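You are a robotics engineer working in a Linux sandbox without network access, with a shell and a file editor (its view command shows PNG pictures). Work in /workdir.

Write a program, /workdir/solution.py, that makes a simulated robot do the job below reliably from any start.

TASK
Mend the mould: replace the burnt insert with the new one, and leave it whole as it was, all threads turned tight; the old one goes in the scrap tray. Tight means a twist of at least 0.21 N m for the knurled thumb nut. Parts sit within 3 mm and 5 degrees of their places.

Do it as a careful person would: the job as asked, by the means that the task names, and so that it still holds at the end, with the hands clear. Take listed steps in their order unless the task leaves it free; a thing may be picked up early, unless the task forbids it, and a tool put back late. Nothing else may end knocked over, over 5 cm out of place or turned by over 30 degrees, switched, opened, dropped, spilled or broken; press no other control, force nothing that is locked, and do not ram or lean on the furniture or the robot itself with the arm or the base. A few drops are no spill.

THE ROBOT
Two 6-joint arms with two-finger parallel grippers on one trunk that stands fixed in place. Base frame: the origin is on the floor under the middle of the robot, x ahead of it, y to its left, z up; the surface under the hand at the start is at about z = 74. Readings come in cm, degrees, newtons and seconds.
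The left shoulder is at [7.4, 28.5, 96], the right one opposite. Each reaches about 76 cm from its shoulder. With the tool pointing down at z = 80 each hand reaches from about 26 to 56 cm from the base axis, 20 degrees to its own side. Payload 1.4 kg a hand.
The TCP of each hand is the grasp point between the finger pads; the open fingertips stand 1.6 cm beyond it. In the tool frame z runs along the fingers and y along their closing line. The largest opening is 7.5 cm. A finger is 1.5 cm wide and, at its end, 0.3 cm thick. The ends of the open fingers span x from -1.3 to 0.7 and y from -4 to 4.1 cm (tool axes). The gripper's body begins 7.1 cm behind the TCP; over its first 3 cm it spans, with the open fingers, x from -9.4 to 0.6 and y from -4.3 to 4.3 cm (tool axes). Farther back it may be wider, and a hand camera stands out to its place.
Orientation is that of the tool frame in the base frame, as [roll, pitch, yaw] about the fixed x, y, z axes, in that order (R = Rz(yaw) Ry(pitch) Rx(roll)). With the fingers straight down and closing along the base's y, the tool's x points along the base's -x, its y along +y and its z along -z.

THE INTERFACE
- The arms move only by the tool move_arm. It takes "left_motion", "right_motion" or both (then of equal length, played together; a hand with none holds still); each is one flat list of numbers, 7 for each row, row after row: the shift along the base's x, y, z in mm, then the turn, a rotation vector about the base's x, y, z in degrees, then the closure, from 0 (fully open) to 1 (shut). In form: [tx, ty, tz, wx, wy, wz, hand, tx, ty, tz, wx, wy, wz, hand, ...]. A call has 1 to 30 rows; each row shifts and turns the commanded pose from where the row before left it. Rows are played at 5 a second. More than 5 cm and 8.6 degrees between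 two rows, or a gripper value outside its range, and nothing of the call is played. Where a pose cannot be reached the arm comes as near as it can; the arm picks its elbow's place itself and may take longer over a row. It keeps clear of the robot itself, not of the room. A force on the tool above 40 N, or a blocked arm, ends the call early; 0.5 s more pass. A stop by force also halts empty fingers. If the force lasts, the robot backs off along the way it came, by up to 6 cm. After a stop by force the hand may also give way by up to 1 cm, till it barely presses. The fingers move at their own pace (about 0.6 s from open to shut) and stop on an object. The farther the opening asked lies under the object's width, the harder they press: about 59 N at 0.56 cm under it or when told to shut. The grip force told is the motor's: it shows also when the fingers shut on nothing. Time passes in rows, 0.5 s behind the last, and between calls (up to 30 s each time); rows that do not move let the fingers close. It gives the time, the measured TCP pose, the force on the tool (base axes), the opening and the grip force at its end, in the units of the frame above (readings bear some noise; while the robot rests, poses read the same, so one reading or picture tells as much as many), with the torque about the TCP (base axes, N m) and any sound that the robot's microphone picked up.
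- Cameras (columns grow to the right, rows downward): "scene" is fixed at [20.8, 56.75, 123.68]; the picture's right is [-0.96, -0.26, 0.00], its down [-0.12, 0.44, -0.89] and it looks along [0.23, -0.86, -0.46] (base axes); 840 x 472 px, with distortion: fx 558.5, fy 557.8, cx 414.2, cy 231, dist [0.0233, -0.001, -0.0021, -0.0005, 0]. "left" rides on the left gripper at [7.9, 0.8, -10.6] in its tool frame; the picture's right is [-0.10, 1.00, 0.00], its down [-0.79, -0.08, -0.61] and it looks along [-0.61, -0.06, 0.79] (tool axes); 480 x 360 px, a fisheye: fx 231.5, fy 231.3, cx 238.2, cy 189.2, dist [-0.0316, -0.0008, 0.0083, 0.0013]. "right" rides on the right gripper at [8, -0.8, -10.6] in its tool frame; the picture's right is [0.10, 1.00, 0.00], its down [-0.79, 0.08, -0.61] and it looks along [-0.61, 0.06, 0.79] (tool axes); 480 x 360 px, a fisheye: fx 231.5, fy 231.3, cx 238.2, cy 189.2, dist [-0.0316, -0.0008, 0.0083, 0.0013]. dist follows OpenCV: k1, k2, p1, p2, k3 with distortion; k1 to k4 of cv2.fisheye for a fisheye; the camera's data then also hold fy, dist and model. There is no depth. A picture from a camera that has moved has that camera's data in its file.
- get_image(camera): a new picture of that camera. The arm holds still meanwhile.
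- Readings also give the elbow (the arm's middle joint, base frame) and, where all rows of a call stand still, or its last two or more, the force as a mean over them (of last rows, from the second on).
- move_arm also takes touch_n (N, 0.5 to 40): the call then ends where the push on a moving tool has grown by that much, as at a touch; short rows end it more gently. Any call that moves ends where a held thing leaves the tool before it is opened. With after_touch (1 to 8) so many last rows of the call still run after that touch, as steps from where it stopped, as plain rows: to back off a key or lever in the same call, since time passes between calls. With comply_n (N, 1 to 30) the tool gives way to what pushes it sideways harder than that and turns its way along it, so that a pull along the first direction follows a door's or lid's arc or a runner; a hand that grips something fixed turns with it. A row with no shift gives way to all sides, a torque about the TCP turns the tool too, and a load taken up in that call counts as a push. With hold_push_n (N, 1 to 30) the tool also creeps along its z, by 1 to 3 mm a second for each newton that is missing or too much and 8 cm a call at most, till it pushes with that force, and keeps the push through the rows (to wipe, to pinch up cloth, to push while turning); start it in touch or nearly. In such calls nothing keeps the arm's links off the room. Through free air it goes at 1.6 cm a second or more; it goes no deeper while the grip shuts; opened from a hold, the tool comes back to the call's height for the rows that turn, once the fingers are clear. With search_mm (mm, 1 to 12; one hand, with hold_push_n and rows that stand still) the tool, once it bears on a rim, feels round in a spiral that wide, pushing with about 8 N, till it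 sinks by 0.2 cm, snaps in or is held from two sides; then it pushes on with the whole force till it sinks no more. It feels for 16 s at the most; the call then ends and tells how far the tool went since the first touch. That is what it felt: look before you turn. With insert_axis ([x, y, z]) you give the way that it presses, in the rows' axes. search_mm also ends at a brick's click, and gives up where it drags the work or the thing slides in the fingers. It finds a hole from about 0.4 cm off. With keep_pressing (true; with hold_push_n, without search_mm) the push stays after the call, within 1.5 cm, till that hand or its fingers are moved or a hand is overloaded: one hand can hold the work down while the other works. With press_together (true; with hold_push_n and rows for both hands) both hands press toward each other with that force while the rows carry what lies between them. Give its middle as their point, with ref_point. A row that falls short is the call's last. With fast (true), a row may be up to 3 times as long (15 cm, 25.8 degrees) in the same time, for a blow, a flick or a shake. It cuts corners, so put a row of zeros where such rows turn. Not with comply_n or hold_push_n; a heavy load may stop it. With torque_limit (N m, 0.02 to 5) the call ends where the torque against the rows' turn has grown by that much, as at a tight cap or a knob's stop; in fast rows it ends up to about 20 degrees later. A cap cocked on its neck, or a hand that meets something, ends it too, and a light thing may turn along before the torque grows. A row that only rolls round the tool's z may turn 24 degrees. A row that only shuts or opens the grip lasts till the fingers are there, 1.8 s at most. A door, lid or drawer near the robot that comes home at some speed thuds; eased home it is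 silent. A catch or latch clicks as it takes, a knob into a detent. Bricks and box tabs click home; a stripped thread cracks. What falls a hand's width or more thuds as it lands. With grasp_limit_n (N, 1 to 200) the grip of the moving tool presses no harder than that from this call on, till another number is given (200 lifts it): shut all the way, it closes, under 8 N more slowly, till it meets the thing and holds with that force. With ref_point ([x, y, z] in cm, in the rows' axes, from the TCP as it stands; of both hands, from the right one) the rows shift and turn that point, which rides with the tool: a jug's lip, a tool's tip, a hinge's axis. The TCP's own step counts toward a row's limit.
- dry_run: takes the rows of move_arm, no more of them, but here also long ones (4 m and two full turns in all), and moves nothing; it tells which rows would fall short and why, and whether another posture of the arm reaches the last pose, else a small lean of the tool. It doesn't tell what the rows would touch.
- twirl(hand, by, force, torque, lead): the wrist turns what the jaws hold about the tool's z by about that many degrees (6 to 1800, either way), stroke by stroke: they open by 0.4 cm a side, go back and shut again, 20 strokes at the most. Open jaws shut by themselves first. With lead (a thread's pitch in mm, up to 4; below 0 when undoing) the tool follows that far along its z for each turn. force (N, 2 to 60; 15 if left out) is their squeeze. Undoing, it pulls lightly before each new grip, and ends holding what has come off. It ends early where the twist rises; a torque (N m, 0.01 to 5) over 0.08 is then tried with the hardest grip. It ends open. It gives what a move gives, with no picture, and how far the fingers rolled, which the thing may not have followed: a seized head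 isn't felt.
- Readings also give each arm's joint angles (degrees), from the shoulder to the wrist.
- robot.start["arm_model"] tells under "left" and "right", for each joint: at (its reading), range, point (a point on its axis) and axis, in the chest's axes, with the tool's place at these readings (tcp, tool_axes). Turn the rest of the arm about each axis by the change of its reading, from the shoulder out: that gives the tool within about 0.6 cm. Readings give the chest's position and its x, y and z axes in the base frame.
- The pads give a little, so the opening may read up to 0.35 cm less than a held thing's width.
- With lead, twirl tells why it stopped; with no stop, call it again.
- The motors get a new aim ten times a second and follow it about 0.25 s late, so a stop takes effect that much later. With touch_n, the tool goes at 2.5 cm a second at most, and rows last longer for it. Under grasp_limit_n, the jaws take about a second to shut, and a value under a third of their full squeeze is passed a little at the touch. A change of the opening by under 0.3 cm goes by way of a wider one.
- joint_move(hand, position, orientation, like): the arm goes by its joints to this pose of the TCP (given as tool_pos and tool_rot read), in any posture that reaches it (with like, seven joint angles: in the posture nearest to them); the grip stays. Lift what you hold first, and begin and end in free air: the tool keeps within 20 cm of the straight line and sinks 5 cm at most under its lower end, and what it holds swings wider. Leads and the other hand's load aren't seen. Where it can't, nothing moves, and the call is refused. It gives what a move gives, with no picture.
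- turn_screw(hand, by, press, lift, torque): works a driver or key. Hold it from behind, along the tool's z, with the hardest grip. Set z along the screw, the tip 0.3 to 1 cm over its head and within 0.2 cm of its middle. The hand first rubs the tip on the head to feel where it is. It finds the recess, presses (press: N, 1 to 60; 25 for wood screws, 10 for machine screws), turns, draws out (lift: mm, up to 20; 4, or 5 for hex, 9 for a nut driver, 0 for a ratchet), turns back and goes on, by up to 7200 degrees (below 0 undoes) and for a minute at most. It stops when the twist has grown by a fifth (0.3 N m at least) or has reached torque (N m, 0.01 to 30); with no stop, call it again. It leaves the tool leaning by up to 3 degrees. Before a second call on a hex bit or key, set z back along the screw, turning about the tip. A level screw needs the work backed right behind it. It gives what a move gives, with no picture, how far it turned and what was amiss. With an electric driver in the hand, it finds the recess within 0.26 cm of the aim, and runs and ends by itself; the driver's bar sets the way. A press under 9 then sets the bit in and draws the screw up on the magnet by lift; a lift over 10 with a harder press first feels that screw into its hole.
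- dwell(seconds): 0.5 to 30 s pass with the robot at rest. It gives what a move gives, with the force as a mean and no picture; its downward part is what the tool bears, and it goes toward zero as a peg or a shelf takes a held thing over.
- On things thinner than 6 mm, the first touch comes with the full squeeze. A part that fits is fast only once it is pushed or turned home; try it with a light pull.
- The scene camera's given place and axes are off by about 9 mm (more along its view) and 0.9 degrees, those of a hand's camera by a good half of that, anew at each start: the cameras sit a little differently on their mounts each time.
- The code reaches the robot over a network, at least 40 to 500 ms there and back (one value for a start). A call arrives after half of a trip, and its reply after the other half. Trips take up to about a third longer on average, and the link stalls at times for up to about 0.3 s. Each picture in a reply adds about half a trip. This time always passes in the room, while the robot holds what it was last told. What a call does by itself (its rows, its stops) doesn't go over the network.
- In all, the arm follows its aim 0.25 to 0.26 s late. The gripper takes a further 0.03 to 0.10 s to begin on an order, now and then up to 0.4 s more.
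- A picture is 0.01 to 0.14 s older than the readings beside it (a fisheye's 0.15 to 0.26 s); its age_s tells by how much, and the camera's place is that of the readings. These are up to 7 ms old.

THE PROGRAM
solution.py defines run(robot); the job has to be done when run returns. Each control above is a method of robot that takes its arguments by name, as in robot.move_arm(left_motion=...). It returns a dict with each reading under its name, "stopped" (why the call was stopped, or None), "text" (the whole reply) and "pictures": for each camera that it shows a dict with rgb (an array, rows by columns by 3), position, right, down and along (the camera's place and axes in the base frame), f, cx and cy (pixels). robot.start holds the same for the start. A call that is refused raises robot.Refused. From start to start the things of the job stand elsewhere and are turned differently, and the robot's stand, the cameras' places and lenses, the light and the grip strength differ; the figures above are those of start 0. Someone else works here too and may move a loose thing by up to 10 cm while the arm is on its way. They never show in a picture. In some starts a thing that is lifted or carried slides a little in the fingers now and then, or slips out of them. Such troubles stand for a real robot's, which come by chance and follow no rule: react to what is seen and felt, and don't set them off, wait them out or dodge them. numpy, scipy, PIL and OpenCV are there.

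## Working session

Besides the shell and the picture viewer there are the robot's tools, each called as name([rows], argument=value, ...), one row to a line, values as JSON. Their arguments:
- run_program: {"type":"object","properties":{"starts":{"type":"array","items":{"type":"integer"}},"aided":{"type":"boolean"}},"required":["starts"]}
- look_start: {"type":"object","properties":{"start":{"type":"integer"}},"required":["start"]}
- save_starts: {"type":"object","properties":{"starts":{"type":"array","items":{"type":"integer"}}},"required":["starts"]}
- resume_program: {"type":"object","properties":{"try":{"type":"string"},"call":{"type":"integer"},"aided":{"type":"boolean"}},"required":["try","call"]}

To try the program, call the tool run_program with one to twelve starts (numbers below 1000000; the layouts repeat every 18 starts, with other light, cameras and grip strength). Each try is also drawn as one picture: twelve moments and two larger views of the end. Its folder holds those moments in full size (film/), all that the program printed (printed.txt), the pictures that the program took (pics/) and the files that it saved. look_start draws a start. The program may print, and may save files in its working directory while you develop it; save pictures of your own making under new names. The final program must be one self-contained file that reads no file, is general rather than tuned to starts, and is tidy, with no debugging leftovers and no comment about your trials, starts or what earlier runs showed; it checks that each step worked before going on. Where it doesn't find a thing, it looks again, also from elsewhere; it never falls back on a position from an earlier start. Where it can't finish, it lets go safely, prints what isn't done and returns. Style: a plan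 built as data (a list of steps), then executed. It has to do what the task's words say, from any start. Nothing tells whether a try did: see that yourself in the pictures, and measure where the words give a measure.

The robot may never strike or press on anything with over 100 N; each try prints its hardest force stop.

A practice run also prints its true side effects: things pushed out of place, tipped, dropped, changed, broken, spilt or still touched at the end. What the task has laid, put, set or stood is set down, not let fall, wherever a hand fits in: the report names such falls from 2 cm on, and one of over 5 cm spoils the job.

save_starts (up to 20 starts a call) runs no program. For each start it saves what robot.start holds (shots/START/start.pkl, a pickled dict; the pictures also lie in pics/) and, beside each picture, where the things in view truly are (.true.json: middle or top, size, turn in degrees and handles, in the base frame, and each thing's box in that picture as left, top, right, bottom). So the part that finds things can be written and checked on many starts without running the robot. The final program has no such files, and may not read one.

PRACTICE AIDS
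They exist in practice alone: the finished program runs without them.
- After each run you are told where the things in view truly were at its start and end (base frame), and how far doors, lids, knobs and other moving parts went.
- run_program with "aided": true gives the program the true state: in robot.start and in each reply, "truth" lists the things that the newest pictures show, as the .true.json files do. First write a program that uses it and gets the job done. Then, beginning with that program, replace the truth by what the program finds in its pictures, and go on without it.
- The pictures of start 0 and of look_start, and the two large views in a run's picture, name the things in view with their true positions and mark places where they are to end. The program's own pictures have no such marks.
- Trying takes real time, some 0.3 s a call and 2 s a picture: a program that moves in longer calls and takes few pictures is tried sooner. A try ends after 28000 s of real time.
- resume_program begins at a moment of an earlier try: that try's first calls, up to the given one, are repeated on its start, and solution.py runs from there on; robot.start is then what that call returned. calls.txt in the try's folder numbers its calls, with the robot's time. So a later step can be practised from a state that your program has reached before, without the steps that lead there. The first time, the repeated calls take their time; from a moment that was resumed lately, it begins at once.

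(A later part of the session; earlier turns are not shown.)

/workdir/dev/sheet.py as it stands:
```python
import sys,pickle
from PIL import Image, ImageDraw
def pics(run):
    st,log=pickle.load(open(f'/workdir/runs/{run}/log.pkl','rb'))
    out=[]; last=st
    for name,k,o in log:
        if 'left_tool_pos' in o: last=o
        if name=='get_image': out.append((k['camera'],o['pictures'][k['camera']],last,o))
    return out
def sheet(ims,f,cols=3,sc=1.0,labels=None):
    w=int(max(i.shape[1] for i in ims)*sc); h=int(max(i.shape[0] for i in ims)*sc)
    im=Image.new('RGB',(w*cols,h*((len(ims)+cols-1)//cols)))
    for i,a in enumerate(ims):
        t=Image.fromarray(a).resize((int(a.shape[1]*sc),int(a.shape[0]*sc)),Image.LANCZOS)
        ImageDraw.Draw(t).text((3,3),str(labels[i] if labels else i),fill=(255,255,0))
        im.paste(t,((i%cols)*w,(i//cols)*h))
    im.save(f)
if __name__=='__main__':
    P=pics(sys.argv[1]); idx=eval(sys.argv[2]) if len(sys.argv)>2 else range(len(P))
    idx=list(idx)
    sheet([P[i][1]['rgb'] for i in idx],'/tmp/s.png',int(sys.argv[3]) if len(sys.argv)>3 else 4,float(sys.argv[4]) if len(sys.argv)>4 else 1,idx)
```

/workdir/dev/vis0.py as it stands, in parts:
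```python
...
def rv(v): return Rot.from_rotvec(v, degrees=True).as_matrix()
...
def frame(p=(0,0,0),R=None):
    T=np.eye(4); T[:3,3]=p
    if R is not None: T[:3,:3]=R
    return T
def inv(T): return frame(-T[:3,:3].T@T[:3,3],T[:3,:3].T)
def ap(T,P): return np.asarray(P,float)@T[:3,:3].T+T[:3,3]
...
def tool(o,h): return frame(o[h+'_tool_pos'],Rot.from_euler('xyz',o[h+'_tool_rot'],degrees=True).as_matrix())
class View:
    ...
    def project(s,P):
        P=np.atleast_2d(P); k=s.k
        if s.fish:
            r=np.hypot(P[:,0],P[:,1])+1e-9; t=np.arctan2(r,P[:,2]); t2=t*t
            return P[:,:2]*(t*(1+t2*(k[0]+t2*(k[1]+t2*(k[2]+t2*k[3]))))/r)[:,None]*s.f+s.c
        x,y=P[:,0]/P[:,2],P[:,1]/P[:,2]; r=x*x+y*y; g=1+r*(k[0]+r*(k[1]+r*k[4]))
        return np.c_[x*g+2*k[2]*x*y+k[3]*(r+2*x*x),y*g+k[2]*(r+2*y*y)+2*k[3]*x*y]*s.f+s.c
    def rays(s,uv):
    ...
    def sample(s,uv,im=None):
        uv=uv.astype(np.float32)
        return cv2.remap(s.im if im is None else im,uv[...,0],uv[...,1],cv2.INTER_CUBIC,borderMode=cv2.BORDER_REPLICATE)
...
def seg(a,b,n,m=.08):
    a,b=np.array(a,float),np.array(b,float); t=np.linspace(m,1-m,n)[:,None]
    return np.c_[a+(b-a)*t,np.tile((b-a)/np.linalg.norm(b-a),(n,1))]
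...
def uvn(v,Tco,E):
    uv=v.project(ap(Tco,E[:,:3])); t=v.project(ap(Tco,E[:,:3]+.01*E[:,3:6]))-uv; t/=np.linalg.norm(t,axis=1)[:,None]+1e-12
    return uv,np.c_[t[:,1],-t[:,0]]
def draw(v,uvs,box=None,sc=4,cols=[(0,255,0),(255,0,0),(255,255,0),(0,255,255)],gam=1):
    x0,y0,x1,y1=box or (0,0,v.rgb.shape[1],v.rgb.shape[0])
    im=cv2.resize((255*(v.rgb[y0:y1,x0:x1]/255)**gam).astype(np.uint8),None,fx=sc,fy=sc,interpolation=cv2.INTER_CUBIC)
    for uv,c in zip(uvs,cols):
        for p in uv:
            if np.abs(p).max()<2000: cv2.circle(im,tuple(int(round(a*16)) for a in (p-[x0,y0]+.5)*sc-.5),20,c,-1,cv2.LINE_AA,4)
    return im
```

run_program(starts=[0,1,2,3,6,7,8,9,11,13], aided=true)

```text
start 0: the program ran to its end; ended at 112 s after 122 calls; force stops 0; side effects: none; picture: runs/003_start0/film.png
truly, at the start (base frame, cm): insert middle [44.4, -9.5, 78.0], turned -90.0 degrees; insert middle [39.8, -40.1, 76.0], turned 35.0 degrees; insert middle [44.4, -24.5, 78.0], turned -90.0 degrees; insert middle [50.6, -9.5, 78.0], turned 90.0 degrees; insert middle [50.6, -17.0, 78.0], turned 90.0 degrees; insert middle [50.6, -24.5, 78.0], turned 90.0 degrees; clamp bar middle [47.5, -17.0, 80.3], turned -90.0 degrees; knurled thumb nut middle [47.5, -4.2, 80.1], turned -90.0 degrees; knurled thumb nut middle [47.5, -29.8, 80.1], turned -90.0 degrees; burnt insert middle [44.4, -17.0, 78.0], turned -90.0 degrees; mould scrap top [39.9, 7.4, 74.4], turned -72.0 degrees; jaw pad middle [25.5, 8.0, 75.7], turned -87.0 degrees; scrap tray middle [39.9, 7.4, 75.5], turned -72.0 degrees
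truly, at the end (base frame, cm): insert middle [44.4, -9.5, 78.0], turned -90.0 degrees; insert middle [39.8, -40.1, 76.0], turned 35.0 degrees; insert middle [44.4, -24.5, 78.0], turned -90.0 degrees; insert middle [50.6, -9.5, 78.0], turned 90.0 degrees; insert middle [50.6, -17.0, 78.0], turned 90.0 degrees; insert middle [50.6, -24.5, 78.0], turned 90.0 degrees; clamp bar middle [47.5, -17.0, 80.3], turned -90.0 degrees; knurled thumb nut middle [47.5, -4.2, 80.1], turned -90.0 degrees; knurled thumb nut middle [47.5, -29.8, 80.1], turned -90.0 degrees; burnt insert middle [44.4, -17.0, 78.0], turned -90.0 degrees; mould scrap top [39.9, 7.4, 74.4], turned -72.0 degrees; jaw pad middle [25.5, 8.0, 75.7], turned -87.0 degrees; scrap tray middle [39.9, 7.4, 75.5], turned -72.0 degrees; jaw pad middle [44.5, 63.5, 75.7], turned -90.0 degrees
0 [-0.3, -0.4, 0.4, 1.0, 2.6, 2.7, 3.3, 3.5, 4.6, 5.6, 5.2, 5.4, 5.4, 3.5, 2.7, 1.4, 0.9, 0.9, 0.9, -0.5, -0.5, -1.8, -3.7, -3.8]
1 [0.1, 0.3, 0.7, 1.1, 1.2, 2.9, 3.9, 3.9, 3.9, 5.3, 5.3, 4.5, 4.8, 4.7, 3.4, 2.5, 1.9, 1.9, 1.2, 0.7, 0.0, -0.8, -1.3, -1.8]
2 [1.3, 1.2, 1.2, 2.0, 2.3, 3.3, 3.4, 5.6, 6.3, 6.4, 6.4, 6.2, 6.1, 6.0, 6.1, 5.1, 4.5, 4.4, 4.1, 2.6, 2.5, 2.2, 2.2, 0.8]

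start 1: the program ran to its end; ended at 150 s after 122 calls; force stops 0; side effects: none; picture: runs/003_start1/film.png
truly, at the start (base frame, cm): insert middle [44.4, -4.5, 78.0], turned -90.0 degrees; insert middle [38.0, -33.5, 76.0], turned 32.0 degrees; insert middle [44.4, -19.5, 78.0], turned -90.0 degrees; insert middle [50.6, -4.5, 78.0], turned 90.0 degrees; insert middle [50.6, -12.0, 78.0], turned 90.0 degrees; insert middle [50.6, -19.5, 78.0], turned 90.0 degrees; clamp bar middle [47.5, -12.0, 80.3], turned -90.0 degrees; knurled thumb nut middle [47.5, 0.8, 80.1], turned -90.0 degrees; knurled thumb nut middle [47.5, -24.8, 80.1], turned -90.0 degrees; burnt insert middle [44.4, -12.0, 78.0], turned -90.0 degrees; mould scrap top [43.5, 13.3, 74.4], turned 20.0 degrees; jaw pad middle [25.5, 13.0, 75.7], turned -87.0 degrees; scrap tray middle [43.5, 13.3, 75.5], turned 20.0 degrees
truly, at the end (base frame, cm): insert middle [44.4, -4.5, 78.0], turned -90.0 degrees; insert middle [38.0, -33.5, 76.0], turned 32.0 degrees; insert middle [44.4, -19.5, 78.0], turned -90.0 degrees; insert middle [50.6, -4.5, 78.0], turned 90.0 degrees; insert middle [50.6, -12.0, 78.0], turned 90.0 degrees; insert middle [50.6, -19.5, 78.0], turned 90.0 degrees; clamp bar middle [47.5, -12.0, 80.3], turned -90.0 degrees; knurled thumb nut middle [47.5, 0.8, 80.1], turned -90.0 degrees; knurled thumb nut middle [47.5, -24.8, 80.1], turned -90.0 degrees; burnt insert middle [44.4, -12.0, 78.0], turned -90.0 degrees; mould scrap top [43.5, 13.3, 74.4], turned 20.0 degrees; jaw pad middle [25.5, 13.0, 75.7], turned -87.0 degrees; scrap tray middle [43.5, 13.3, 75.5], turned 20.0 degrees; black-tipped post strap middle [45.3, -65.5, 75.9], turned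 0.0 degrees
0 [0.3, 0.3, 0.3, 1.6, 1.6, 3.3, 3.5, 5.0, 5.0, 6.2, 6.2, 6.4, 6.3, 6.0, 4.7, 4.7, 2.6, 2.6, 1.6, 0.4, 0.3, -0.6, -1.1, -2.0]
1 [0.0, 1.0, 1.0, 1.1, 2.0, 2.1, 3.5, 4.7, 4.7, 5.0, 4.9, 4.5, 4.3, 4.3, 4.3, 3.3, 3.2, 2.3, 2.4, 1.0, 0.5, 0.0, -0.8, -1.8]
2 [0.0, 0.4, 0.4, 1.3, 1.8, 3.3, 3.2, 4.1, 4.6, 5.9, 6.0, 6.0, 5.9, 5.5, 5.3, 4.7, 3.5, 3.0, 3.0, 1.7, 1.7, 1.2, 0.8, 0.8]

start 2: the program ran to its end; ended at 114 s after 122 calls; force stops 0; side effects: none; picture: runs/003_start2/film.png
truly, at the start (base frame, cm): insert middle [44.4, 0.5, 78.0], turned -90.0 degrees; insert middle [33.9, -30.6, 76.0], turned 74.0 degrees; insert middle [44.4, -14.5, 78.0], turned -90.0 degrees; insert middle [50.6, 0.5, 78.0], turned 90.0 degrees; insert middle [50.6, -7.0, 78.0], turned 90.0 degrees; insert middle [50.6, -14.5, 78.0], turned 90.0 degrees; clamp bar middle [47.5, -7.0, 80.3], turned -90.0 degrees; knurled thumb nut middle [47.5, 5.8, 80.1], turned -90.0 degrees; knurled thumb nut middle [47.5, -19.8, 80.1], turned -90.0 degrees; burnt insert middle [44.4, -7.0, 78.0], turned -90.0 degrees; mould scrap top [44.4, 20.6, 74.4], turned -54.0 degrees; jaw pad middle [25.5, 18.0, 75.7], turned -87.0 degrees; scrap tray middle [44.4, 20.6, 75.5], turned -54.0 degrees; pasted negative plate middle [45.3, -68.5, 81.6], turned 0.0 degrees; black-tipped post strap middle [45.3, -60.5, 75.9], turned 0.0 degrees; pasted negative plate middle [45.3, -72.1, 81.6], turned 0.0 degrees
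truly, at the end (base frame, cm): insert middle [44.4, 0.5, 78.0], turned -90.0 degrees; insert middle [33.9, -30.6, 76.0], turned 74.0 degrees; insert middle [44.4, -14.5, 78.0], turned -90.0 degrees; insert middle [50.6, 0.5, 78.0], turned 90.0 degrees; insert middle [50.6, -7.0, 78.0], turned 90.0 degrees; insert middle [50.6, -14.5, 78.0], turned 90.0 degrees; clamp bar middle [47.5, -7.0, 80.3], turned -90.0 degrees; knurled thumb nut middle [47.5, 5.8, 80.1], turned -90.0 degrees; knurled thumb nut middle [47.5, -19.8, 80.1], turned -90.0 degrees; burnt insert middle [44.4, -7.0, 78.0], turned -90.0 degrees; mould scrap top [44.4, 20.6, 74.4], turned -54.0 degrees; jaw pad middle [25.5, 18.0, 75.7], turned -87.0 degrees; scrap tray middle [44.4, 20.6, 75.5], turned -54.0 degrees; black-tipped post strap middle [45.3, -60.5, 75.9], turned 0.0 degrees; pasted negative plate middle [45.3, -68.5, 81.6], turned 0.0 degrees
0 [-0.3, -0.4, 0.7, 1.8, 1.7, 2.6, 3.2, 4.4, 6.0, 6.5, 6.6, 6.3, 6.5, 6.4, 5.8, 5.5, 3.2, 3.2, 1.4, 0.3, -1.0, -1.0, -1.0, -3.1]
1 [-0.1, 0.6, 1.4, 2.5, 2.3, 3.3, 3.3, 4.2, 5.1, 7.1, 6.6, 6.0, 6.3, 5.7, 5.7, 4.6, 3.6, 2.6, 2.7, 1.3, 1.3, -0.1, -0.1, -1.4]
2 [0.0, 0.2, 0.7, 1.6, 1.6, 3.4, 3.4, 4.4, 5.2, 6.8, 6.6, 6.6, 6.5, 6.5, 4.9, 4.9, 3.5, 3.5, 2.9, 1.4, 1.1, 0.7, 0.7, 0.0]

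start 3: the program ran to its end; ended at 140 s after 122 calls; force stops 0; side effects: none; picture: runs/003_start3/film.png
truly, at the start (base frame, cm): insert middle [49.4, -9.5, 78.0], turned -90.0 degrees; insert middle [45.7, -37.7, 76.0], turned -46.0 degrees; insert middle [49.4, -24.5, 78.0], turned -90.0 degrees; insert middle [55.6, -9.5, 78.0], turned 90.0 degrees; insert middle [55.6, -17.0, 78.0], turned 90.0 degrees; insert middle [55.6, -24.5, 78.0], turned 90.0 degrees; clamp bar middle [52.5, -17.0, 80.3], turned -90.0 degrees; knurled thumb nut middle [52.5, -4.2, 80.1], turned -90.0 degrees; knurled thumb nut middle [52.5, -29.8, 80.1], turned -90.0 degrees; burnt insert middle [49.4, -17.0, 78.0], turned -90.0 degrees; mould scrap top [60.6, 10.9, 74.4], turned -86.0 degrees; jaw pad middle [30.5, 8.0, 75.7], turned -87.0 degrees; scrap tray middle [60.6, 10.9, 75.5], turned -86.0 degrees
truly, at the end (base frame, cm): insert middle [49.4, -9.5, 78.0], turned -90.0 degrees; insert middle [45.7, -37.7, 76.0], turned -46.0 degrees; insert middle [49.4, -24.5, 78.0], turned -90.0 degrees; insert middle [55.6, -9.5, 78.0], turned 90.0 degrees; insert middle [55.6, -17.0, 78.0], turned 90.0 degrees; insert middle [55.6, -24.5, 78.0], turned 90.0 degrees; clamp bar middle [52.5, -17.0, 80.3], turned -90.0 degrees; knurled thumb nut middle [52.5, -4.2, 80.1], turned -90.0 degrees; knurled thumb nut middle [52.5, -29.8, 80.1], turned -90.0 degrees; burnt insert middle [49.4, -17.0, 78.0], turned -90.0 degrees; mould scrap top [60.6, 10.9, 74.4], turned -86.0 degrees; jaw pad middle [30.5, 8.0, 75.7], turned -87.0 degrees; lock pin middle [39.0, 63.1, 75.6], turned -90.0 degrees; jaw pad middle [49.5, 63.5, 75.7], turned -90.0 degrees
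0 [0.2, 0.7, 0.9, 3.1, 3.8, 5.4, 5.2, 6.3, 6.2, 7.5, 7.5, 7.2, 7.1, 5.0, 3.2, 3.0, 3.0, 1.6, 0.4, 0.4, -0.8, -1.4, -1.4, -2.9]
1 [0.5, 1.4, 1.1, 1.1, 2.1, 2.9, 2.8, 3.1, 3.2, 5.2, 4.7, 4.0, 3.7, 3.5, 3.2, 3.4, 2.4, 1.4, 1.0, 0.1, -0.5, -1.9, -1.8, -1.8]
2 [0.2, 0.3, 0.2, 0.6, 2.2, 2.4, 4.3, 4.3, 4.7, 4.7, 4.7, 4.7, 5.1, 4.2, 4.1, 4.2, 4.0, 2.8, 2.7, 1.2, 0.7, 0.7, 0.7, 0.0]

start 6: the program ran to its end; ended at 110 s after 122 calls; force stops 0; side effects: none; picture: runs/003_start6/film.png
truly, at the start (base frame, cm): insert middle [44.4, 5.5, 78.0], turned -90.0 degrees; insert middle [52.1, -25.7, 76.0], turned 160.0 degrees; insert middle [44.4, -9.5, 78.0], turned -90.0 degrees; insert middle [50.6, 5.5, 78.0], turned 90.0 degrees; insert middle [50.6, -2.0, 78.0], turned 90.0 degrees; insert middle [50.6, -9.5, 78.0], turned 90.0 degrees; clamp bar middle [47.5, -2.0, 80.3], turned -90.0 degrees; knurled thumb nut middle [47.5, 10.8, 80.1], turned -90.0 degrees; knurled thumb nut middle [47.5, -14.8, 80.1], turned -90.0 degrees; burnt insert middle [44.4, -2.0, 78.0], turned -90.0 degrees; mould scrap top [39.0, 20.3, 74.4], turned -93.0 degrees; jaw pad middle [25.5, 23.0, 75.7], turned -87.0 degrees; scrap tray middle [39.0, 20.3, 75.5], turned -93.0 degrees; leaflet middle [73.5, 9.9, 87.3], turned -102.0 degrees
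truly, at the end (base frame, cm): insert middle [44.4, 5.5, 78.0], turned -90.0 degrees; insert middle [52.1, -25.7, 76.0], turned 160.0 degrees; insert middle [44.4, -9.5, 78.0], turned -90.0 degrees; insert middle [50.6, 5.5, 78.0], turned 90.0 degrees; insert middle [50.6, -2.0, 78.0], turned 90.0 degrees; insert middle [50.6, -9.5, 78.0], turned 90.0 degrees; clamp bar middle [47.5, -2.0, 80.3], turned -90.0 degrees; knurled thumb nut middle [47.5, 10.8, 80.1], turned -90.0 degrees; knurled thumb nut middle [47.5, -14.8, 80.1], turned -90.0 degrees; burnt insert middle [44.4, -2.0, 78.0], turned -90.0 degrees; mould scrap top [39.0, 20.3, 74.4], turned -93.0 degrees; jaw pad middle [25.5, 23.0, 75.7], turned -87.0 degrees; scrap tray middle [39.0, 20.3, 75.5], turned -93.0 degrees; black-tipped post strap middle [45.3, -55.5, 75.9], turned 0.0 degrees; pasted negative plate middle [45.3, -63.5, 81.6], turned 0.0 degrees; pasted negative plate middle [45.3, -67.1, 81.6], turned 0.0 degrees
0 [-0.2, 0.0, 0.5, 1.5, 2.4, 4.0, 4.2, 5.1, 6.4, 6.5, 6.5, 6.5, 6.2, 6.1, 4.5, 3.8, 2.5, 2.4, 2.0, 0.5, 0.1, -0.8, -1.2, -2.3]
1 [0.1, 1.3, 2.3, 2.0, 3.2, 4.4, 4.2, 5.1, 6.0, 5.9, 5.9, 5.5, 5.3, 4.5, 4.6, 4.4, 4.2, 3.1, 1.6, 1.5, 1.5, 0.4, 0.4, -1.4]
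2 [0.1, 0.3, 1.1, 1.0, 2.0, 1.9, 3.2, 3.2, 4.8, 5.6, 5.6, 5.5, 5.3, 5.4, 4.8, 3.9, 3.6, 3.1, 1.5, 1.1, 1.2, 0.8, 0.6, -0.4]

start 7: the program ran to its end; ended at 123 s after 122 calls; force stops 0; side effects: none; picture: runs/003_start7/film.png
truly, at the start (base frame, cm): insert middle [44.4, 5.5, 78.0], turned -90.0 degrees; insert middle [32.6, 7.8, 76.0], turned 75.0 degrees; insert middle [44.4, -9.5, 78.0], turned -90.0 degrees; insert middle [50.6, 5.5, 78.0], turned 90.0 degrees; insert middle [50.6, -2.0, 78.0], turned 90.0 degrees; insert middle [50.6, -9.5, 78.0], turned 90.0 degrees; clamp bar middle [47.5, -2.0, 80.3], turned -90.0 degrees; knurled thumb nut middle [47.5, 10.8, 80.1], turned -90.0 degrees; knurled thumb nut middle [47.5, -14.8, 80.1], turned -90.0 degrees; burnt insert middle [44.4, -2.0, 78.0], turned -90.0 degrees; mould scrap top [39.4, 27.9, 74.4], turned -117.0 degrees; jaw pad middle [25.5, 23.0, 75.7], turned -87.0 degrees; scrap tray middle [39.4, 27.9, 75.5], turned -117.0 degrees
truly, at the end (base frame, cm): insert middle [44.4, 5.5, 78.0], turned -90.0 degrees; insert middle [32.6, 7.8, 76.0], turned 75.0 degrees; insert middle [44.4, -9.5, 78.0], turned -90.0 degrees; insert middle [50.6, 5.5, 78.0], turned 90.0 degrees; insert middle [50.6, -2.0, 78.0], turned 90.0 degrees; insert middle [50.6, -9.5, 78.0], turned 90.0 degrees; clamp bar middle [47.5, -2.0, 80.3], turned -90.0 degrees; knurled thumb nut middle [47.5, 10.8, 80.1], turned -90.0 degrees; knurled thumb nut middle [47.5, -14.8, 80.1], turned -90.0 degrees; burnt insert middle [44.4, -2.0, 78.0], turned -90.0 degrees; mould scrap top [39.4, 27.9, 74.4], turned -117.0 degrees; jaw pad middle [25.5, 23.0, 75.7], turned -87.0 degrees; scrap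 tray middle [39.4, 27.9, 75.5], turned -117.0 degrees; black-tipped post strap middle [45.3, -55.5, 75.9], turned 0.0 degrees; pasted negative plate middle [45.3, -63.5, 81.6], turned 0.0 degrees; pasted negative plate middle [45.3, -67.1, 81.6], turned 0.0 degrees
0 [-0.8, -1.2, -0.5, 2.1, 1.6, 3.2, 4.2, 4.6, 5.6, 5.6, 5.7, 5.6, 5.6, 5.5, 5.5, 3.5, 2.4, 2.0, 1.5, 0.5, -0.9, -1.6, -2.6, -2.7]
1 [0.6, 0.9, 1.6, 2.1, 2.9, 3.5, 3.5, 4.5, 5.5, 6.0, 6.0, 6.0, 4.2, 5.5, 4.8, 4.8, 4.2, 4.2, 3.3, 2.0, 1.1, 0.2, 0.3, -0.5]
2 [0.5, 0.4, 0.6, 1.8, 1.6, 1.9, 2.6, 2.6, 4.8, 5.0, 5.0, 5.1, 5.0, 5.1, 4.9, 4.1, 2.9, 2.8, 2.1, 2.0, 1.1, 1.1, 0.3, -1.3]

start 8: the program ran to its end; ended at 127 s after 122 calls; force stops 0; side effects: none; picture: runs/003_start8/film.png
truly, at the start (base frame, cm): insert middle [44.4, -4.5, 78.0], turned -90.0 degrees; insert middle [42.1, -34.0, 76.0], turned 64.0 degrees; insert middle [44.4, -19.5, 78.0], turned -90.0 degrees; insert middle [50.6, -4.5, 78.0], turned 90.0 degrees; insert middle [50.6, -12.0, 78.0], turned 90.0 degrees; insert middle [50.6, -19.5, 78.0], turned 90.0 degrees; clamp bar middle [47.5, -12.0, 80.3], turned -90.0 degrees; knurled thumb nut middle [47.5, 0.8, 80.1], turned -90.0 degrees; knurled thumb nut middle [47.5, -24.8, 80.1], turned -90.0 degrees; burnt insert middle [44.4, -12.0, 78.0], turned -90.0 degrees; mould scrap top [57.2, 14.5, 74.4], turned -80.0 degrees; jaw pad middle [25.5, 13.0, 75.7], turned -87.0 degrees; leaflet middle [67.8, -18.0, 87.3], turned -95.0 degrees; scrap tray middle [57.2, 14.5, 75.5], turned -80.0 degrees
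truly, at the end (base frame, cm): insert middle [44.4, -4.5, 78.0], turned -90.0 degrees; insert middle [42.1, -34.0, 76.0], turned 64.0 degrees; insert middle [44.4, -19.5, 78.0], turned -90.0 degrees; insert middle [50.6, -4.5, 78.0], turned 90.0 degrees; insert middle [50.6, -12.0, 78.0], turned 90.0 degrees; insert middle [50.6, -19.5, 78.0], turned 90.0 degrees; clamp bar middle [47.5, -12.0, 80.3], turned -90.0 degrees; knurled thumb nut middle [47.5, 0.8, 80.1], turned -90.0 degrees; knurled thumb nut middle [47.5, -24.8, 80.1], turned -90.0 degrees; burnt insert middle [44.4, -12.0, 78.0], turned -90.0 degrees; mould scrap top [57.2, 14.5, 74.4], turned -80.0 degrees; jaw pad middle [25.5, 13.0, 75.7], turned -87.0 degrees; scrap tray middle [57.2, 14.5, 75.5], turned -80.0 degrees; black-tipped post strap middle [45.3, -65.5, 75.9], turned 0.0 degrees; leaflet middle [67.8, -18.0, 87.3], turned -95.0 degrees
0 [-0.2, -0.1, 0.3, 2.3, 2.6, 3.6, 4.7, 6.3, 6.7, 6.8, 6.8, 6.5, 6.5, 5.2, 5.4, 4.5, 4.5, 2.5, 1.2, 0.6, -0.5, -1.2, -1.2, -3.1]
1 [0.0, 0.2, 1.5, 1.5, 2.5, 2.5, 3.5, 4.5, 4.7, 5.5, 5.5, 5.1, 3.9, 4.4, 3.8, 3.1, 2.6, 2.2, 0.9, 0.5, -0.8, -0.7, -1.7, -2.1]
2 [0.3, 1.6, 1.5, 1.5, 2.9, 3.5, 4.4, 6.2, 6.6, 6.5, 6.6, 6.5, 6.2, 6.1, 5.8, 5.8, 5.8, 4.9, 3.3, 2.9, 2.2, 2.4, 1.2, 0.5]

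start 9: the program ran to its end; ended at 133 s after 122 calls; force stops 0; side effects: none; picture: runs/003_start9/film.png
truly, at the start (base frame, cm): insert middle [44.4, -9.5, 78.0], turned -90.0 degrees; insert middle [29.1, -36.0, 76.0], turned 31.0 degrees; insert middle [44.4, -24.5, 78.0], turned -90.0 degrees; insert middle [50.6, -9.5, 78.0], turned 90.0 degrees; insert middle [50.6, -17.0, 78.0], turned 90.0 degrees; insert middle [50.6, -24.5, 78.0], turned 90.0 degrees; clamp bar middle [47.5, -17.0, 80.3], turned -90.0 degrees; knurled thumb nut middle [47.5, -4.2, 80.1], turned -90.0 degrees; knurled thumb nut middle [47.5, -29.8, 80.1], turned -90.0 degrees; burnt insert middle [44.4, -17.0, 78.0], turned -90.0 degrees; mould scrap top [50.4, 15.1, 74.4], turned -65.0 degrees; jaw pad middle [25.5, 8.0, 75.7], turned -87.0 degrees; scrap tray middle [50.4, 15.1, 75.5], turned -65.0 degrees; leaflet middle [72.2, -29.8, 87.3], turned -100.0 degrees
truly, at the end (base frame, cm): insert middle [44.4, -9.5, 78.0], turned -90.0 degrees; insert middle [29.1, -36.0, 76.0], turned 31.0 degrees; insert middle [44.4, -24.5, 78.0], turned -90.0 degrees; insert middle [50.6, -9.5, 78.0], turned 90.0 degrees; insert middle [50.6, -17.0, 78.0], turned 90.0 degrees; insert middle [50.6, -24.5, 78.0], turned 90.0 degrees; clamp bar middle [47.5, -17.0, 80.3], turned -90.0 degrees; knurled thumb nut middle [47.5, -4.2, 80.1], turned -90.0 degrees; knurled thumb nut middle [47.5, -29.8, 80.1], turned -90.0 degrees; burnt insert middle [44.4, -17.0, 78.0], turned -90.0 degrees; mould scrap top [50.4, 15.1, 74.4], turned -65.0 degrees; jaw pad middle [25.5, 8.0, 75.7], turned -87.0 degrees; scrap tray middle [50.4, 15.1, 75.5], turned -65.0 degrees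; lock pin middle [34.0, 63.1, 75.6], turned -90.0 degrees; jaw pad middle [44.5, 63.5, 75.7], turned -90.0 degrees
0 [0.4, 0.2, 0.2, 2.1, 2.8, 3.0, 4.4, 5.2, 5.8, 6.2, 6.2, 6.3, 4.7, 4.6, 3.7, 3.4, 2.5, 0.9, 0.8, -0.4, -0.5, -2.2, -2.3, -4.0]
1 [0.5, 0.9, 1.2, 1.9, 2.3, 2.7, 3.7, 4.8, 5.3, 5.8, 5.8, 5.4, 4.9, 4.6, 4.1, 3.8, 2.4, 2.5, 2.4, 1.3, 0.2, 0.2, -0.9, -1.3]
2 [0.4, 0.4, 1.3, 2.4, 2.5, 3.3, 3.3, 4.3, 4.3, 5.4, 5.3, 5.1, 5.0, 4.9, 5.0, 4.6, 4.1, 3.2, 2.8, 1.8, 0.5, 0.6, 0.0, -1.5]

start 11: the program ran to its end; ended at 149 s after 122 calls; force stops 0; side effects: none; picture: runs/003_start11/film.png
truly, at the start (base frame, cm): insert middle [44.4, -4.5, 78.0], turned -90.0 degrees; insert middle [28.1, -24.0, 76.0], turned 139.0 degrees; insert middle [44.4, -19.5, 78.0], turned -90.0 degrees; insert middle [50.6, -4.5, 78.0], turned 90.0 degrees; insert middle [50.6, -12.0, 78.0], turned 90.0 degrees; insert middle [50.6, -19.5, 78.0], turned 90.0 degrees; clamp bar middle [47.5, -12.0, 80.3], turned -90.0 degrees; knurled thumb nut middle [47.5, 0.8, 80.1], turned -90.0 degrees; knurled thumb nut middle [47.5, -24.8, 80.1], turned -90.0 degrees; burnt insert middle [44.4, -12.0, 78.0], turned -90.0 degrees; mould scrap top [51.4, 12.0, 74.4], turned 117.0 degrees; jaw pad middle [25.5, 13.0, 75.7], turned -87.0 degrees; scrap tray middle [51.4, 12.0, 75.5], turned 117.0 degrees
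truly, at the end (base frame, cm): insert middle [44.4, -4.5, 78.0], turned -90.0 degrees; insert middle [28.1, -24.0, 76.0], turned 139.0 degrees; insert middle [44.4, -19.5, 78.0], turned -90.0 degrees; insert middle [50.6, -4.5, 78.0], turned 90.0 degrees; insert middle [50.6, -12.0, 78.0], turned 90.0 degrees; insert middle [50.6, -19.5, 78.0], turned 90.0 degrees; clamp bar middle [47.5, -12.0, 80.3], turned -90.0 degrees; knurled thumb nut middle [47.5, 0.8, 80.1], turned -90.0 degrees; knurled thumb nut middle [47.5, -24.8, 80.1], turned -90.0 degrees; burnt insert middle [44.4, -12.0, 78.0], turned -90.0 degrees; mould scrap top [51.4, 12.0, 74.4], turned 117.0 degrees; jaw pad middle [25.5, 13.0, 75.7], turned -87.0 degrees; scrap tray middle [51.4, 12.0, 75.5], turned 117.0 degrees; lock pin middle [34.0, 68.1, 75.6], turned -90.0 degrees; black-tipped post strap middle [45.3, -65.5, 75.9], turned 0.0 degrees
0 [-0.1, -0.1, -0.1, 0.0, 1.7, 1.8, 2.1, 3.9, 5.0, 5.1, 5.2, 5.1, 4.6, 3.4, 3.2, 2.5, 1.2, 1.2, -0.3, -1.7, -2.2, -2.3, -3.5, -3.6]
1 [0.5, 1.3, 1.8, 3.1, 3.9, 3.8, 4.5, 6.0, 5.8, 6.3, 6.3, 5.7, 5.9, 5.1, 4.8, 4.2, 3.1, 3.2, 2.2, 1.8, 0.8, -0.8, -0.6, -0.7]
2 [0.0, 0.1, 0.8, 0.8, 1.2, 2.0, 3.2, 4.3, 4.3, 5.2, 5.1, 5.1, 5.1, 4.9, 3.5, 3.2, 3.3, 2.5, 2.3, 1.9, 0.3, 0.2, -0.2, -0.4]

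start 13: the program ran to its end; ended at 126 s after 122 calls; force stops 0; side effects: none; picture: runs/003_start13/film.png
truly, at the start (base frame, cm): insert middle [44.4, 5.5, 78.0], turned -90.0 degrees; insert middle [33.0, -1.9, 76.0], turned 51.0 degrees; insert middle [44.4, -9.5, 78.0], turned -90.0 degrees; insert middle [50.6, 5.5, 78.0], turned 90.0 degrees; insert middle [50.6, -2.0, 78.0], turned 90.0 degrees; insert middle [50.6, -9.5, 78.0], turned 90.0 degrees; clamp bar middle [47.5, -2.0, 80.3], turned -90.0 degrees; knurled thumb nut middle [47.5, 10.8, 80.1], turned -90.0 degrees; knurled thumb nut middle [47.5, -14.8, 80.1], turned -90.0 degrees; burnt insert middle [44.4, -2.0, 78.0], turned -90.0 degrees; mould scrap top [40.1, 27.0, 74.4], turned -111.0 degrees; jaw pad middle [25.5, 23.0, 75.7], turned -87.0 degrees; scrap tray middle [40.1, 27.0, 75.5], turned -111.0 degrees; pasted negative plate middle [45.3, -63.5, 81.6], turned 0.0 degrees; black-tipped post strap middle [45.3, -55.5, 75.9], turned 0.0 degrees; pasted negative plate middle [45.3, -67.1, 81.6], turned 0.0 degrees
truly, at the end (base frame, cm): insert middle [44.4, 5.5, 78.0], turned -90.0 degrees; insert middle [33.0, -1.9, 76.0], turned 51.0 degrees; insert middle [44.4, -9.5, 78.0], turned -90.0 degrees; insert middle [50.6, 5.5, 78.0], turned 90.0 degrees; insert middle [50.6, -2.0, 78.0], turned 90.0 degrees; insert middle [50.6, -9.5, 78.0], turned 90.0 degrees; clamp bar middle [47.5, -2.0, 80.3], turned -90.0 degrees; knurled thumb nut middle [47.5, 10.8, 80.1], turned -90.0 degrees; knurled thumb nut middle [47.5, -14.8, 80.1], turned -90.0 degrees; burnt insert middle [44.4, -2.0, 78.0], turned -90.0 degrees; mould scrap top [40.1, 27.0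, 74.4], turned -111.0 degrees; jaw pad middle [25.5, 23.0, 75.7], turned -87.0 degrees; scrap tray middle [40.1, 27.0, 75.5], turned -111.0 degrees; black-tipped post strap middle [45.3, -55.5, 75.9], turned 0.0 degrees; pasted negative plate middle [45.3, -63.5, 81.6], turned 0.0 degrees; pasted negative plate middle [45.3, -67.1, 81.6], turned 0.0 degrees
0 [-0.1, 0.0, 0.0, 0.7, 2.6, 2.8, 4.4, 4.4, 5.8, 7.5, 7.6, 7.6, 5.7, 5.1, 4.0, 3.9, 2.9, 2.7, 1.4, 0.7, 0.2, -0.3, -1.8, -1.9]
1 [1.1, 1.8, 1.7, 2.9, 2.8, 3.7, 3.7, 4.7, 5.7, 6.6, 6.7, 6.4, 5.5, 5.2, 5.0, 4.3, 3.9, 3.0, 3.0, 2.3, 1.7, 1.0, 0.5, 0.5]
2 [0.1, 0.1, 0.1, 1.8, 1.9, 2.4, 2.9, 4.0, 4.6, 5.3, 5.3, 5.2, 5.2, 5.0, 4.6, 4.0, 2.7, 2.9, 2.9, 0.7, 0.7, 0.2, -0.9, -1.4]
```

```bash
cd /workdir/dev
cat > f2.py <<'EOF'
from vis0 import *; from sheet import *
import pickle
np.set_printoptions(precision=2,suppress=True,linewidth=160)
S=[0,1,2,3,6,7,8,9,11,13]
ims=[]
for s in (0,1,7):
    P=pics(f'003_start{s}')
    ims+=[P[i][1]['rgb'] for i in (0,2,11,13)]
sheet(ims,'/tmp/s.png',4,.8)
# tips from hand-picked pixels of start 0
P=pics('002_start0'); v=View(P[11][1]); C=inv(tool(P[11][2],'right'))@v.T
def tri(uo,uc,sg):
    A=[];b=[]
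    for u,w in((uo,3.74),(uc,0)):
        d=C[:3,:3]@v.rays(np.array(u,float))[0]; o=C[:3,3]-[0,sg*w,0]; Q=np.eye(3)-np.outer(d,d); A.append(Q); b.append(Q@o)
    return np.linalg.lstsq(np.vstack(A),np.concatenate(b),rcond=None)[0]
print('L tip out',tri((174,155.5),(238,160),-1),'knee',tri((153.5,181),(229,189),-1),'sh',tri((98,228),(183,248),-1),'base',tri((77,270),(173,288),-1),'rack',tri((230,280.5),(336,280.5),-1))
print('R tip out',tri((305,167.5),(243,160),1),'sh',tri((380,254),(306,260),1),'base',tri((388,269),(310,277),1))
def ony(u,y): d=C[:3,:3]@v.rays(np.array(u,float))[0]; return C[:3,3]+d*(y-C[1,3])/d[1]
for y in (3.5,3.75,4.0): print([ony(u,-y) for u in((178,156),(179,168),(166,272))],[ony(u,y) for u in((301.5,167.5),(298,181),(295.5,306))])
EOF
python3 f2.py
```

```text
L tip out [ 1.22 -0.06  0.93] knee [ 1.25 -0.48 -1.8 ] sh [ 1.17 -2.07 -5.29] base [ 1.23 -2.13 -7.24] rack [ 1.38  3.41 -6.84]
R tip out [1.25 0.22 0.83] sh [ 1.03  2.59 -5.6 ] base [ 1.22  2.5  -6.53]
[array([ 1.33, -3.5 ,  0.71]), array([ 0.45, -3.5 ,  0.8 ]), array([-2.68, -3.5 , -4.37])] [array([1.55, 3.5 , 0.19]), array([0.65, 3.5 , 0.13]), array([-3.42,  3.5 , -5.7 ])]
[array([ 0.74, -3.75,  1.71]), array([-0.22, -3.75,  1.81]), array([-3.63, -3.75, -3.82])] [array([1.17, 3.75, 0.83]), array([0.22, 3.75, 0.76]), array([-4.1 ,  3.75, -5.42])]
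[array([ 0.15, -4.  ,  2.72]), array([-0.88, -4.  ,  2.82]), array([-4.58, -4.  , -3.27])] [array([0.79, 4.  , 1.47]), array([-0.21,  4.  ,  1.4 ]), array([-4.77,  4.  , -5.13])]
```

View /tmp/s.png

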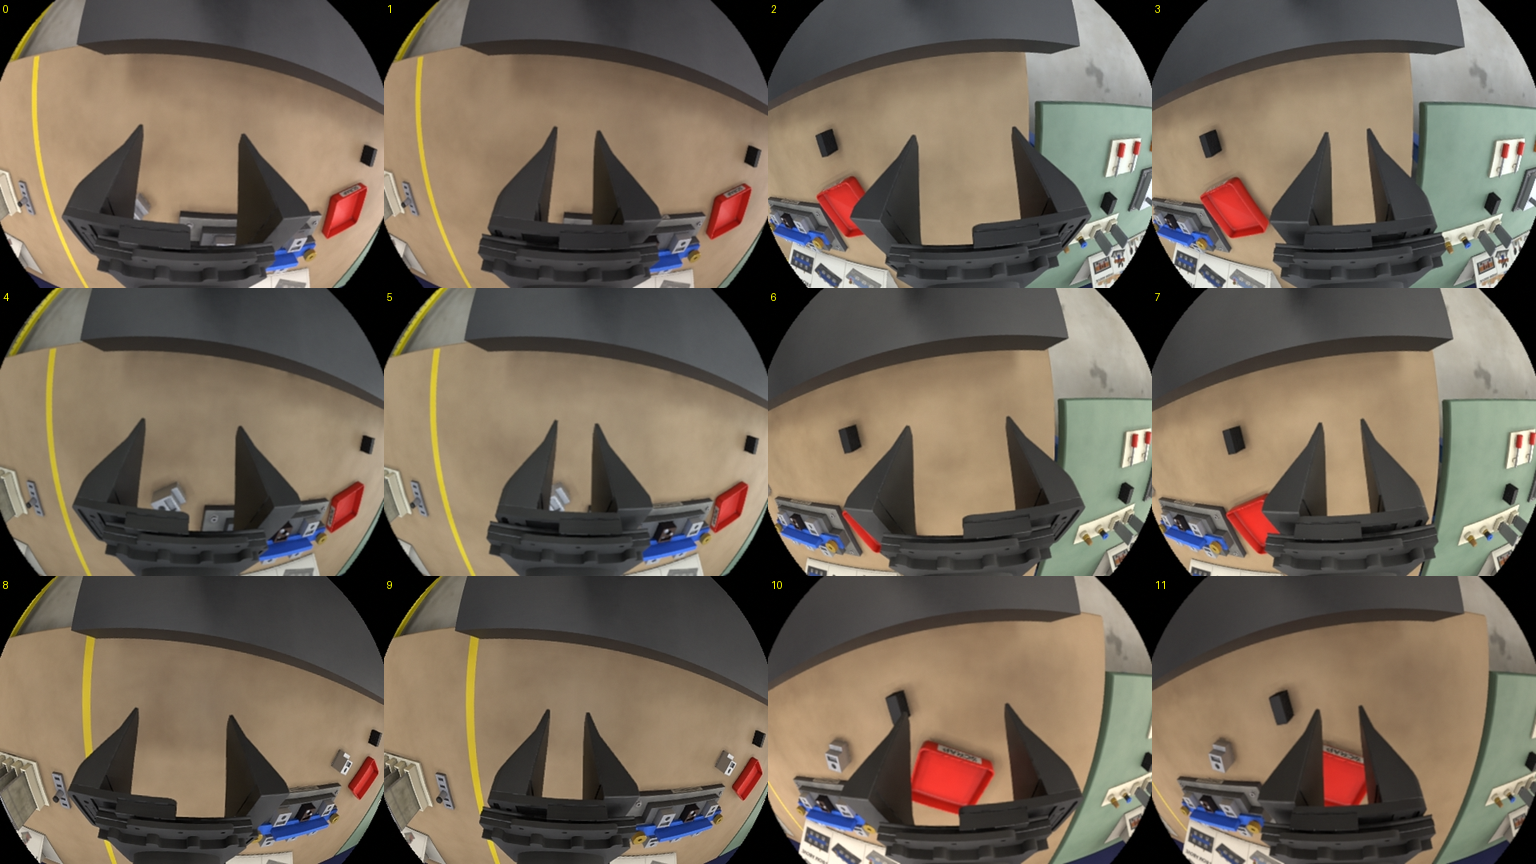

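```bash
cd /workdir/dev; cat > f3.py <<'EOF'
from vis0 import *; from sheet import *
import pickle
np.set_printoptions(precision=2,suppress=True,linewidth=160)
S=[0,1,2,3,6,7,8,9,11,13]
# polylines for the right hand, in tool axes with the jaws shut; side, direction sign, vertices, samples per segment
L=[(-1,[(.65,-2.25,-6.5),(.65,-2.2,-4.7),(.65,-.6,-1.2),(.65,-.17,1.5),(.65,0,1.55),(-.3,0,1.55),(-3.7,0,-3.4)],[6,10,8,1,3,14]),
   (1,[(-3.7,0,-3.6),(-.3,0,1.55),(.65,0,1.55),(.65,.17,1.5),(.65,.6,-1.2),(.65,2.45,-5.0),(.65,2.4,-5.9)],[14,3,1,8,10,3]),
   (-1,[(.75,1.0,-6.25),(.75,3.2,-6.25)],[8])]
def pts(V):
    E=[];i=0
    for side,vs,ns in L:
        for j,n in enumerate(ns): E.append(np.c_[seg(V[i+j],V[i+j+1],n,.5 if n==1 else .15 if n>3 else .3),np.full(n,side)])
        i+=len(vs)
    return np.vstack(E)
V0=np.vstack([l[1] for l in L]).astype(float)
def place(E,h,w):
    E=E.copy(); E[:,1]+=E[:,6]*w/2
    if h=='left': E[:,1]*=-1; E[:,[3,5]]*=-1
    return E
cams=[]
for s in S:
    P=pics(f'003_start{s}')
    for h,idx in(('right',range(4)),('left',range(11,15))):
        vs=[(View(P[i][1]),P[i][2][h+'_width']) for i in idx]
        Cs=[inv(tool(P[i][2],h))@View(P[i][1]).T for i in idx]
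        C=frame(np.mean([c[:3,3] for c in Cs],0),Rot.from_matrix([c[:3,:3] for c in Cs]).mean().as_matrix())
        cams.append(dict(s=s,h=h,v=vs,C0=C,x=np.zeros(6)))
def cam(c,x): return frame(c['C0'][:3,3]+x[:3],rv(x[3:])@c['C0'][:3,:3])
E=pts(V0)
for c in cams:
    G=[]
    for v,w in c['v'][:2]:
        g=cv2.GaussianBlur(np.log(v.im.max(2)+20),(0,0),1.5); G.append((cv2.Sobel(g,-1,1,0),cv2.Sobel(g,-1,0,1)))
    best=(-1,); r=np.arange(-.9,.91,.12)
    D=np.array(np.meshgrid(r,r,r)).reshape(3,-1).T; sc=0
    for (v,w),(gx,gy) in zip(c['v'],G):
        e=place(E,c['h'],w); uv,n=uvn(v,inv(c['C0']),e)
        u=np.round(v.project(ap(inv(c['C0']),(e[None,:,:3]-D[:,None]).reshape(-1,3)))).astype(int).reshape(len(D),-1,2).clip(0,[479,359])
        sc=sc+(gx[u[...,1],u[...,0]]*n[:,0]+gy[u[...,1],u[...,0]]*n[:,1]).clip(-1,1.5).mean(1)
    c['x'][:3]=D[sc.argmax()]
def fsearch(v,uv,n,reach):
    t=np.c_[-n[:,1],n[:,0]]; s=np.arange(-reach-2,reach+2.01,.5)
    prof=(sum(v.sample(uv[:,None]+s[None,:,None]*n[:,None]+a*t[:,None]) for a in(-1,0,1))/3).mean(2)
    g=(prof[:,2:]-prof[:,:-2]); s=s[1:-1]
    j=g[:,2:-2].argmax(1)+2; i=np.arange(len(uv)); a,b,c=g[i,j-1],g[i,j],g[i,j+1]
    return s[j]+.25*(a-c)/np.minimum(a-2*b+c,-1e-6), b*(b>=a)*(b>=c)
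V=V0.copy()
for it,reach in enumerate([5,4,3,2,2,2]):
    E=pts(V)
    for c in cams:
        c['c']=[]
        for v,w in c['v']:
            uv,n=uvn(v,inv(cam(c,c['x'])),place(E,c['h'],w)); d,g=fsearch(v,uv,n,reach); k=g>12
            if w<1: k[25:59]=False
            if w<7: k[-8:]=False
            c['c'].append((k,(uv+d[:,None]*n)[k],n[k]))
    def rc(c,x,E): return np.concatenate([((v.project(ap(inv(cam(c,x)),place(E,c['h'],w)[k,:3]))-u)*n).sum(1) for (v,w),(k,u,n) in zip(c['v'],c['c'])])
    for inner in range(3):
        E=pts(V); nv=V.size; H=np.zeros((nv+6*len(cams),)*2); b=np.zeros(len(H)); Es=[pts(V+1e-4*np.eye(nv)[i].reshape(V.shape)) for i in range(nv)]; R=[]
        for ci,c in enumerate(cams):
            r=rc(c,c['x'],E); J=np.array([(rc(c,c['x'],e)-r)/1e-4 for e in Es]+[(rc(c,c['x']+1e-4*e,E)-r)/1e-4 for e in np.eye(6)]).T
            w=1/(1+(r/(.4 if it>1 else 1.5))**2)/.5**2; ix=np.r_[:nv,nv+6*ci:nv+6*ci+6]
            H[np.ix_(ix,ix)]+=J.T@(J*w[:,None]); b[ix]-=J.T@(r*w); R.append(r)
            pw=1/np.array([.3,.3,.3,.3,.3,.3])**2; H[ix[nv:],ix[nv:]]+=pw; b[ix[nv:]]-=pw*c['x']
        pw=1/.15**2; H[range(nv),range(nv)]+=pw; b[:nv]-=pw*(V-V0).ravel()
        d=np.linalg.solve(H,b); V=V+d[:nv].reshape(V.shape)
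        for ci,c in enumerate(cams): c['x']=c['x']+d[nv+6*ci:nv+6*ci+6]
    print(reach,np.median(np.abs(np.concatenate(R))))
print(V)
for c,r in zip(cams,R): print(c['s'],c['h'],c['x'],len(r),np.median(np.abs(r)).round(2),c['C0'][:3,3])
print(np.mean([c['x'] for c in cams[0::2]],0),np.mean([c['x'] for c in cams[1::2]],0))
pickle.dump((V,[(c['s'],c['h'],c['C0'],cam(c,c['x'])) for c in cams]),open('fing.pkl','wb'))
E=pts(V)
sheet([draw(c['v'][j][0],[uvn(c['v'][j][0],inv(cam(c,c['x'])),place(E,c['h'],c['v'][j][1]))[0]],(70,140,410,320),2.5,gam=.6) for c,j in((cams[0],0),(cams[0],3),(cams[3],0),(cams[3],2))],'/tmp/s.png',2)
EOF
time python3 f3.py
```

```text
5 0.11930390591946466
4 0.1116633778673968
3 0.1050966488438295
2 0.10437243707218546
2 0.10428089722346086
2 0.10299463543286064
[[ 0.44 -2.52 -6.43]
 [ 0.71 -2.36 -5.01]
 [ 0.77 -0.72 -1.23]
 [ 0.7  -0.26  1.53]
 [ 0.68 -0.02  1.71]
 [-0.61  0.06  1.38]
 [-4.25 -0.15 -2.93]
 [-4.3   0.17 -3.11]
 [-0.58  0.01  1.46]
 [ 0.69  0.06  1.6 ]
 [ 0.73  0.3   1.55]
 [ 0.75  0.78 -1.17]
 [ 0.76  2.53 -5.39]
 [ 0.72  2.55 -5.9 ]
 [ 0.76  1.   -6.36]
 [ 0.78  3.2  -6.37]]
0 right [-0.45 -0.19  0.23 -0.18  0.58 -0.41] 298 0.12 [  7.95  -0.73 -10.55]
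0 left [-0.14 -0.45  0.15 -0.05  0.02 -0.02] 288 0.11 [  8.09   0.77 -10.59]
1 right [ 0.36 -0.14 -0.2  -0.11  0.26  0.06] 297 0.12 [  7.97  -0.72 -10.53]
1 left [-0.14  0.06  0.25 -0.33  0.43  0.11] 290 0.08 [  8.07   0.72 -10.63]
2 right [ 0.08 -0.26  0.32 -0.02  0.51 -0.04] 297 0.08 [  7.96  -0.79 -10.54]
2 left [ 0.73  0.37 -0.37  0.01 -0.46  0.14] 292 0.1 [  7.92   0.66 -10.65]
3 right [-0.18  0.02  0.19  0.22  0.19 -0.31] 298 0.09 [  7.92  -0.75 -10.6 ]
3 left [ 0.15 -0.74  0.46 -0.43  0.19  0.23] 290 0.1 [  7.99   0.87 -10.62]
6 right [-0.16 -0.05  0.54 -0.27  0.21 -0.02] 298 0.12 [  7.94  -0.82 -10.58]
6 left [ 0.84  0.32 -0.26  0.17  0.12 -0.75] 291 0.12 [  7.87   0.72 -10.66]
7 right [ 0.82  0.42 -0.39 -0.52 -0.02 -0.1 ] 298 0.11 [  7.9   -0.77 -10.6 ]
7 left [ 0.02  0.03  0.55 -0.23 -0.66 -0.25] 284 0.11 [  7.92   0.86 -10.64]
8 right [-0.08 -0.55 -0.25  0.1  -0.25 -0.09] 297 0.11 [  7.93  -0.72 -10.51]
8 left [-0.04  0.23 -0.2   0.02  0.17  0.28] 293 0.09 [  8.09   0.73 -10.6 ]
9 right [ 0.47  0.38 -0.09  0.45  0.01 -0.76] 296 0.11 [  7.96  -0.81 -10.55]
9 left [ 0.79 -0.26 -0.86 -0.22  0.12 -0.29] 287 0.11 [  7.93   0.66 -10.65]
11 right [ 0.35  0.18 -0.5  -0.54 -0.61 -0.59] 297 0.1 [  7.97  -0.76 -10.52]
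11 left [ 0.34 -0.37 -0.5  -0.19 -0.46  0.14] 293 0.1 [  8.01   0.67 -10.6 ]
13 right [0.5  0.11 0.06 0.16 0.35 0.2 ] 298 0.11 [  7.94  -0.84 -10.54]
13 left [ 0.77  0.79  0.31 -0.62 -0.32 -0.33] 293 0.09 [  7.84   0.81 -10.68]
[ 0.17 -0.01 -0.01 -0.07  0.12 -0.21] [ 0.33 -0.   -0.05 -0.19 -0.09 -0.07]
real	0m11.479s
user	0m19.495s
sys	0m0.700s
```

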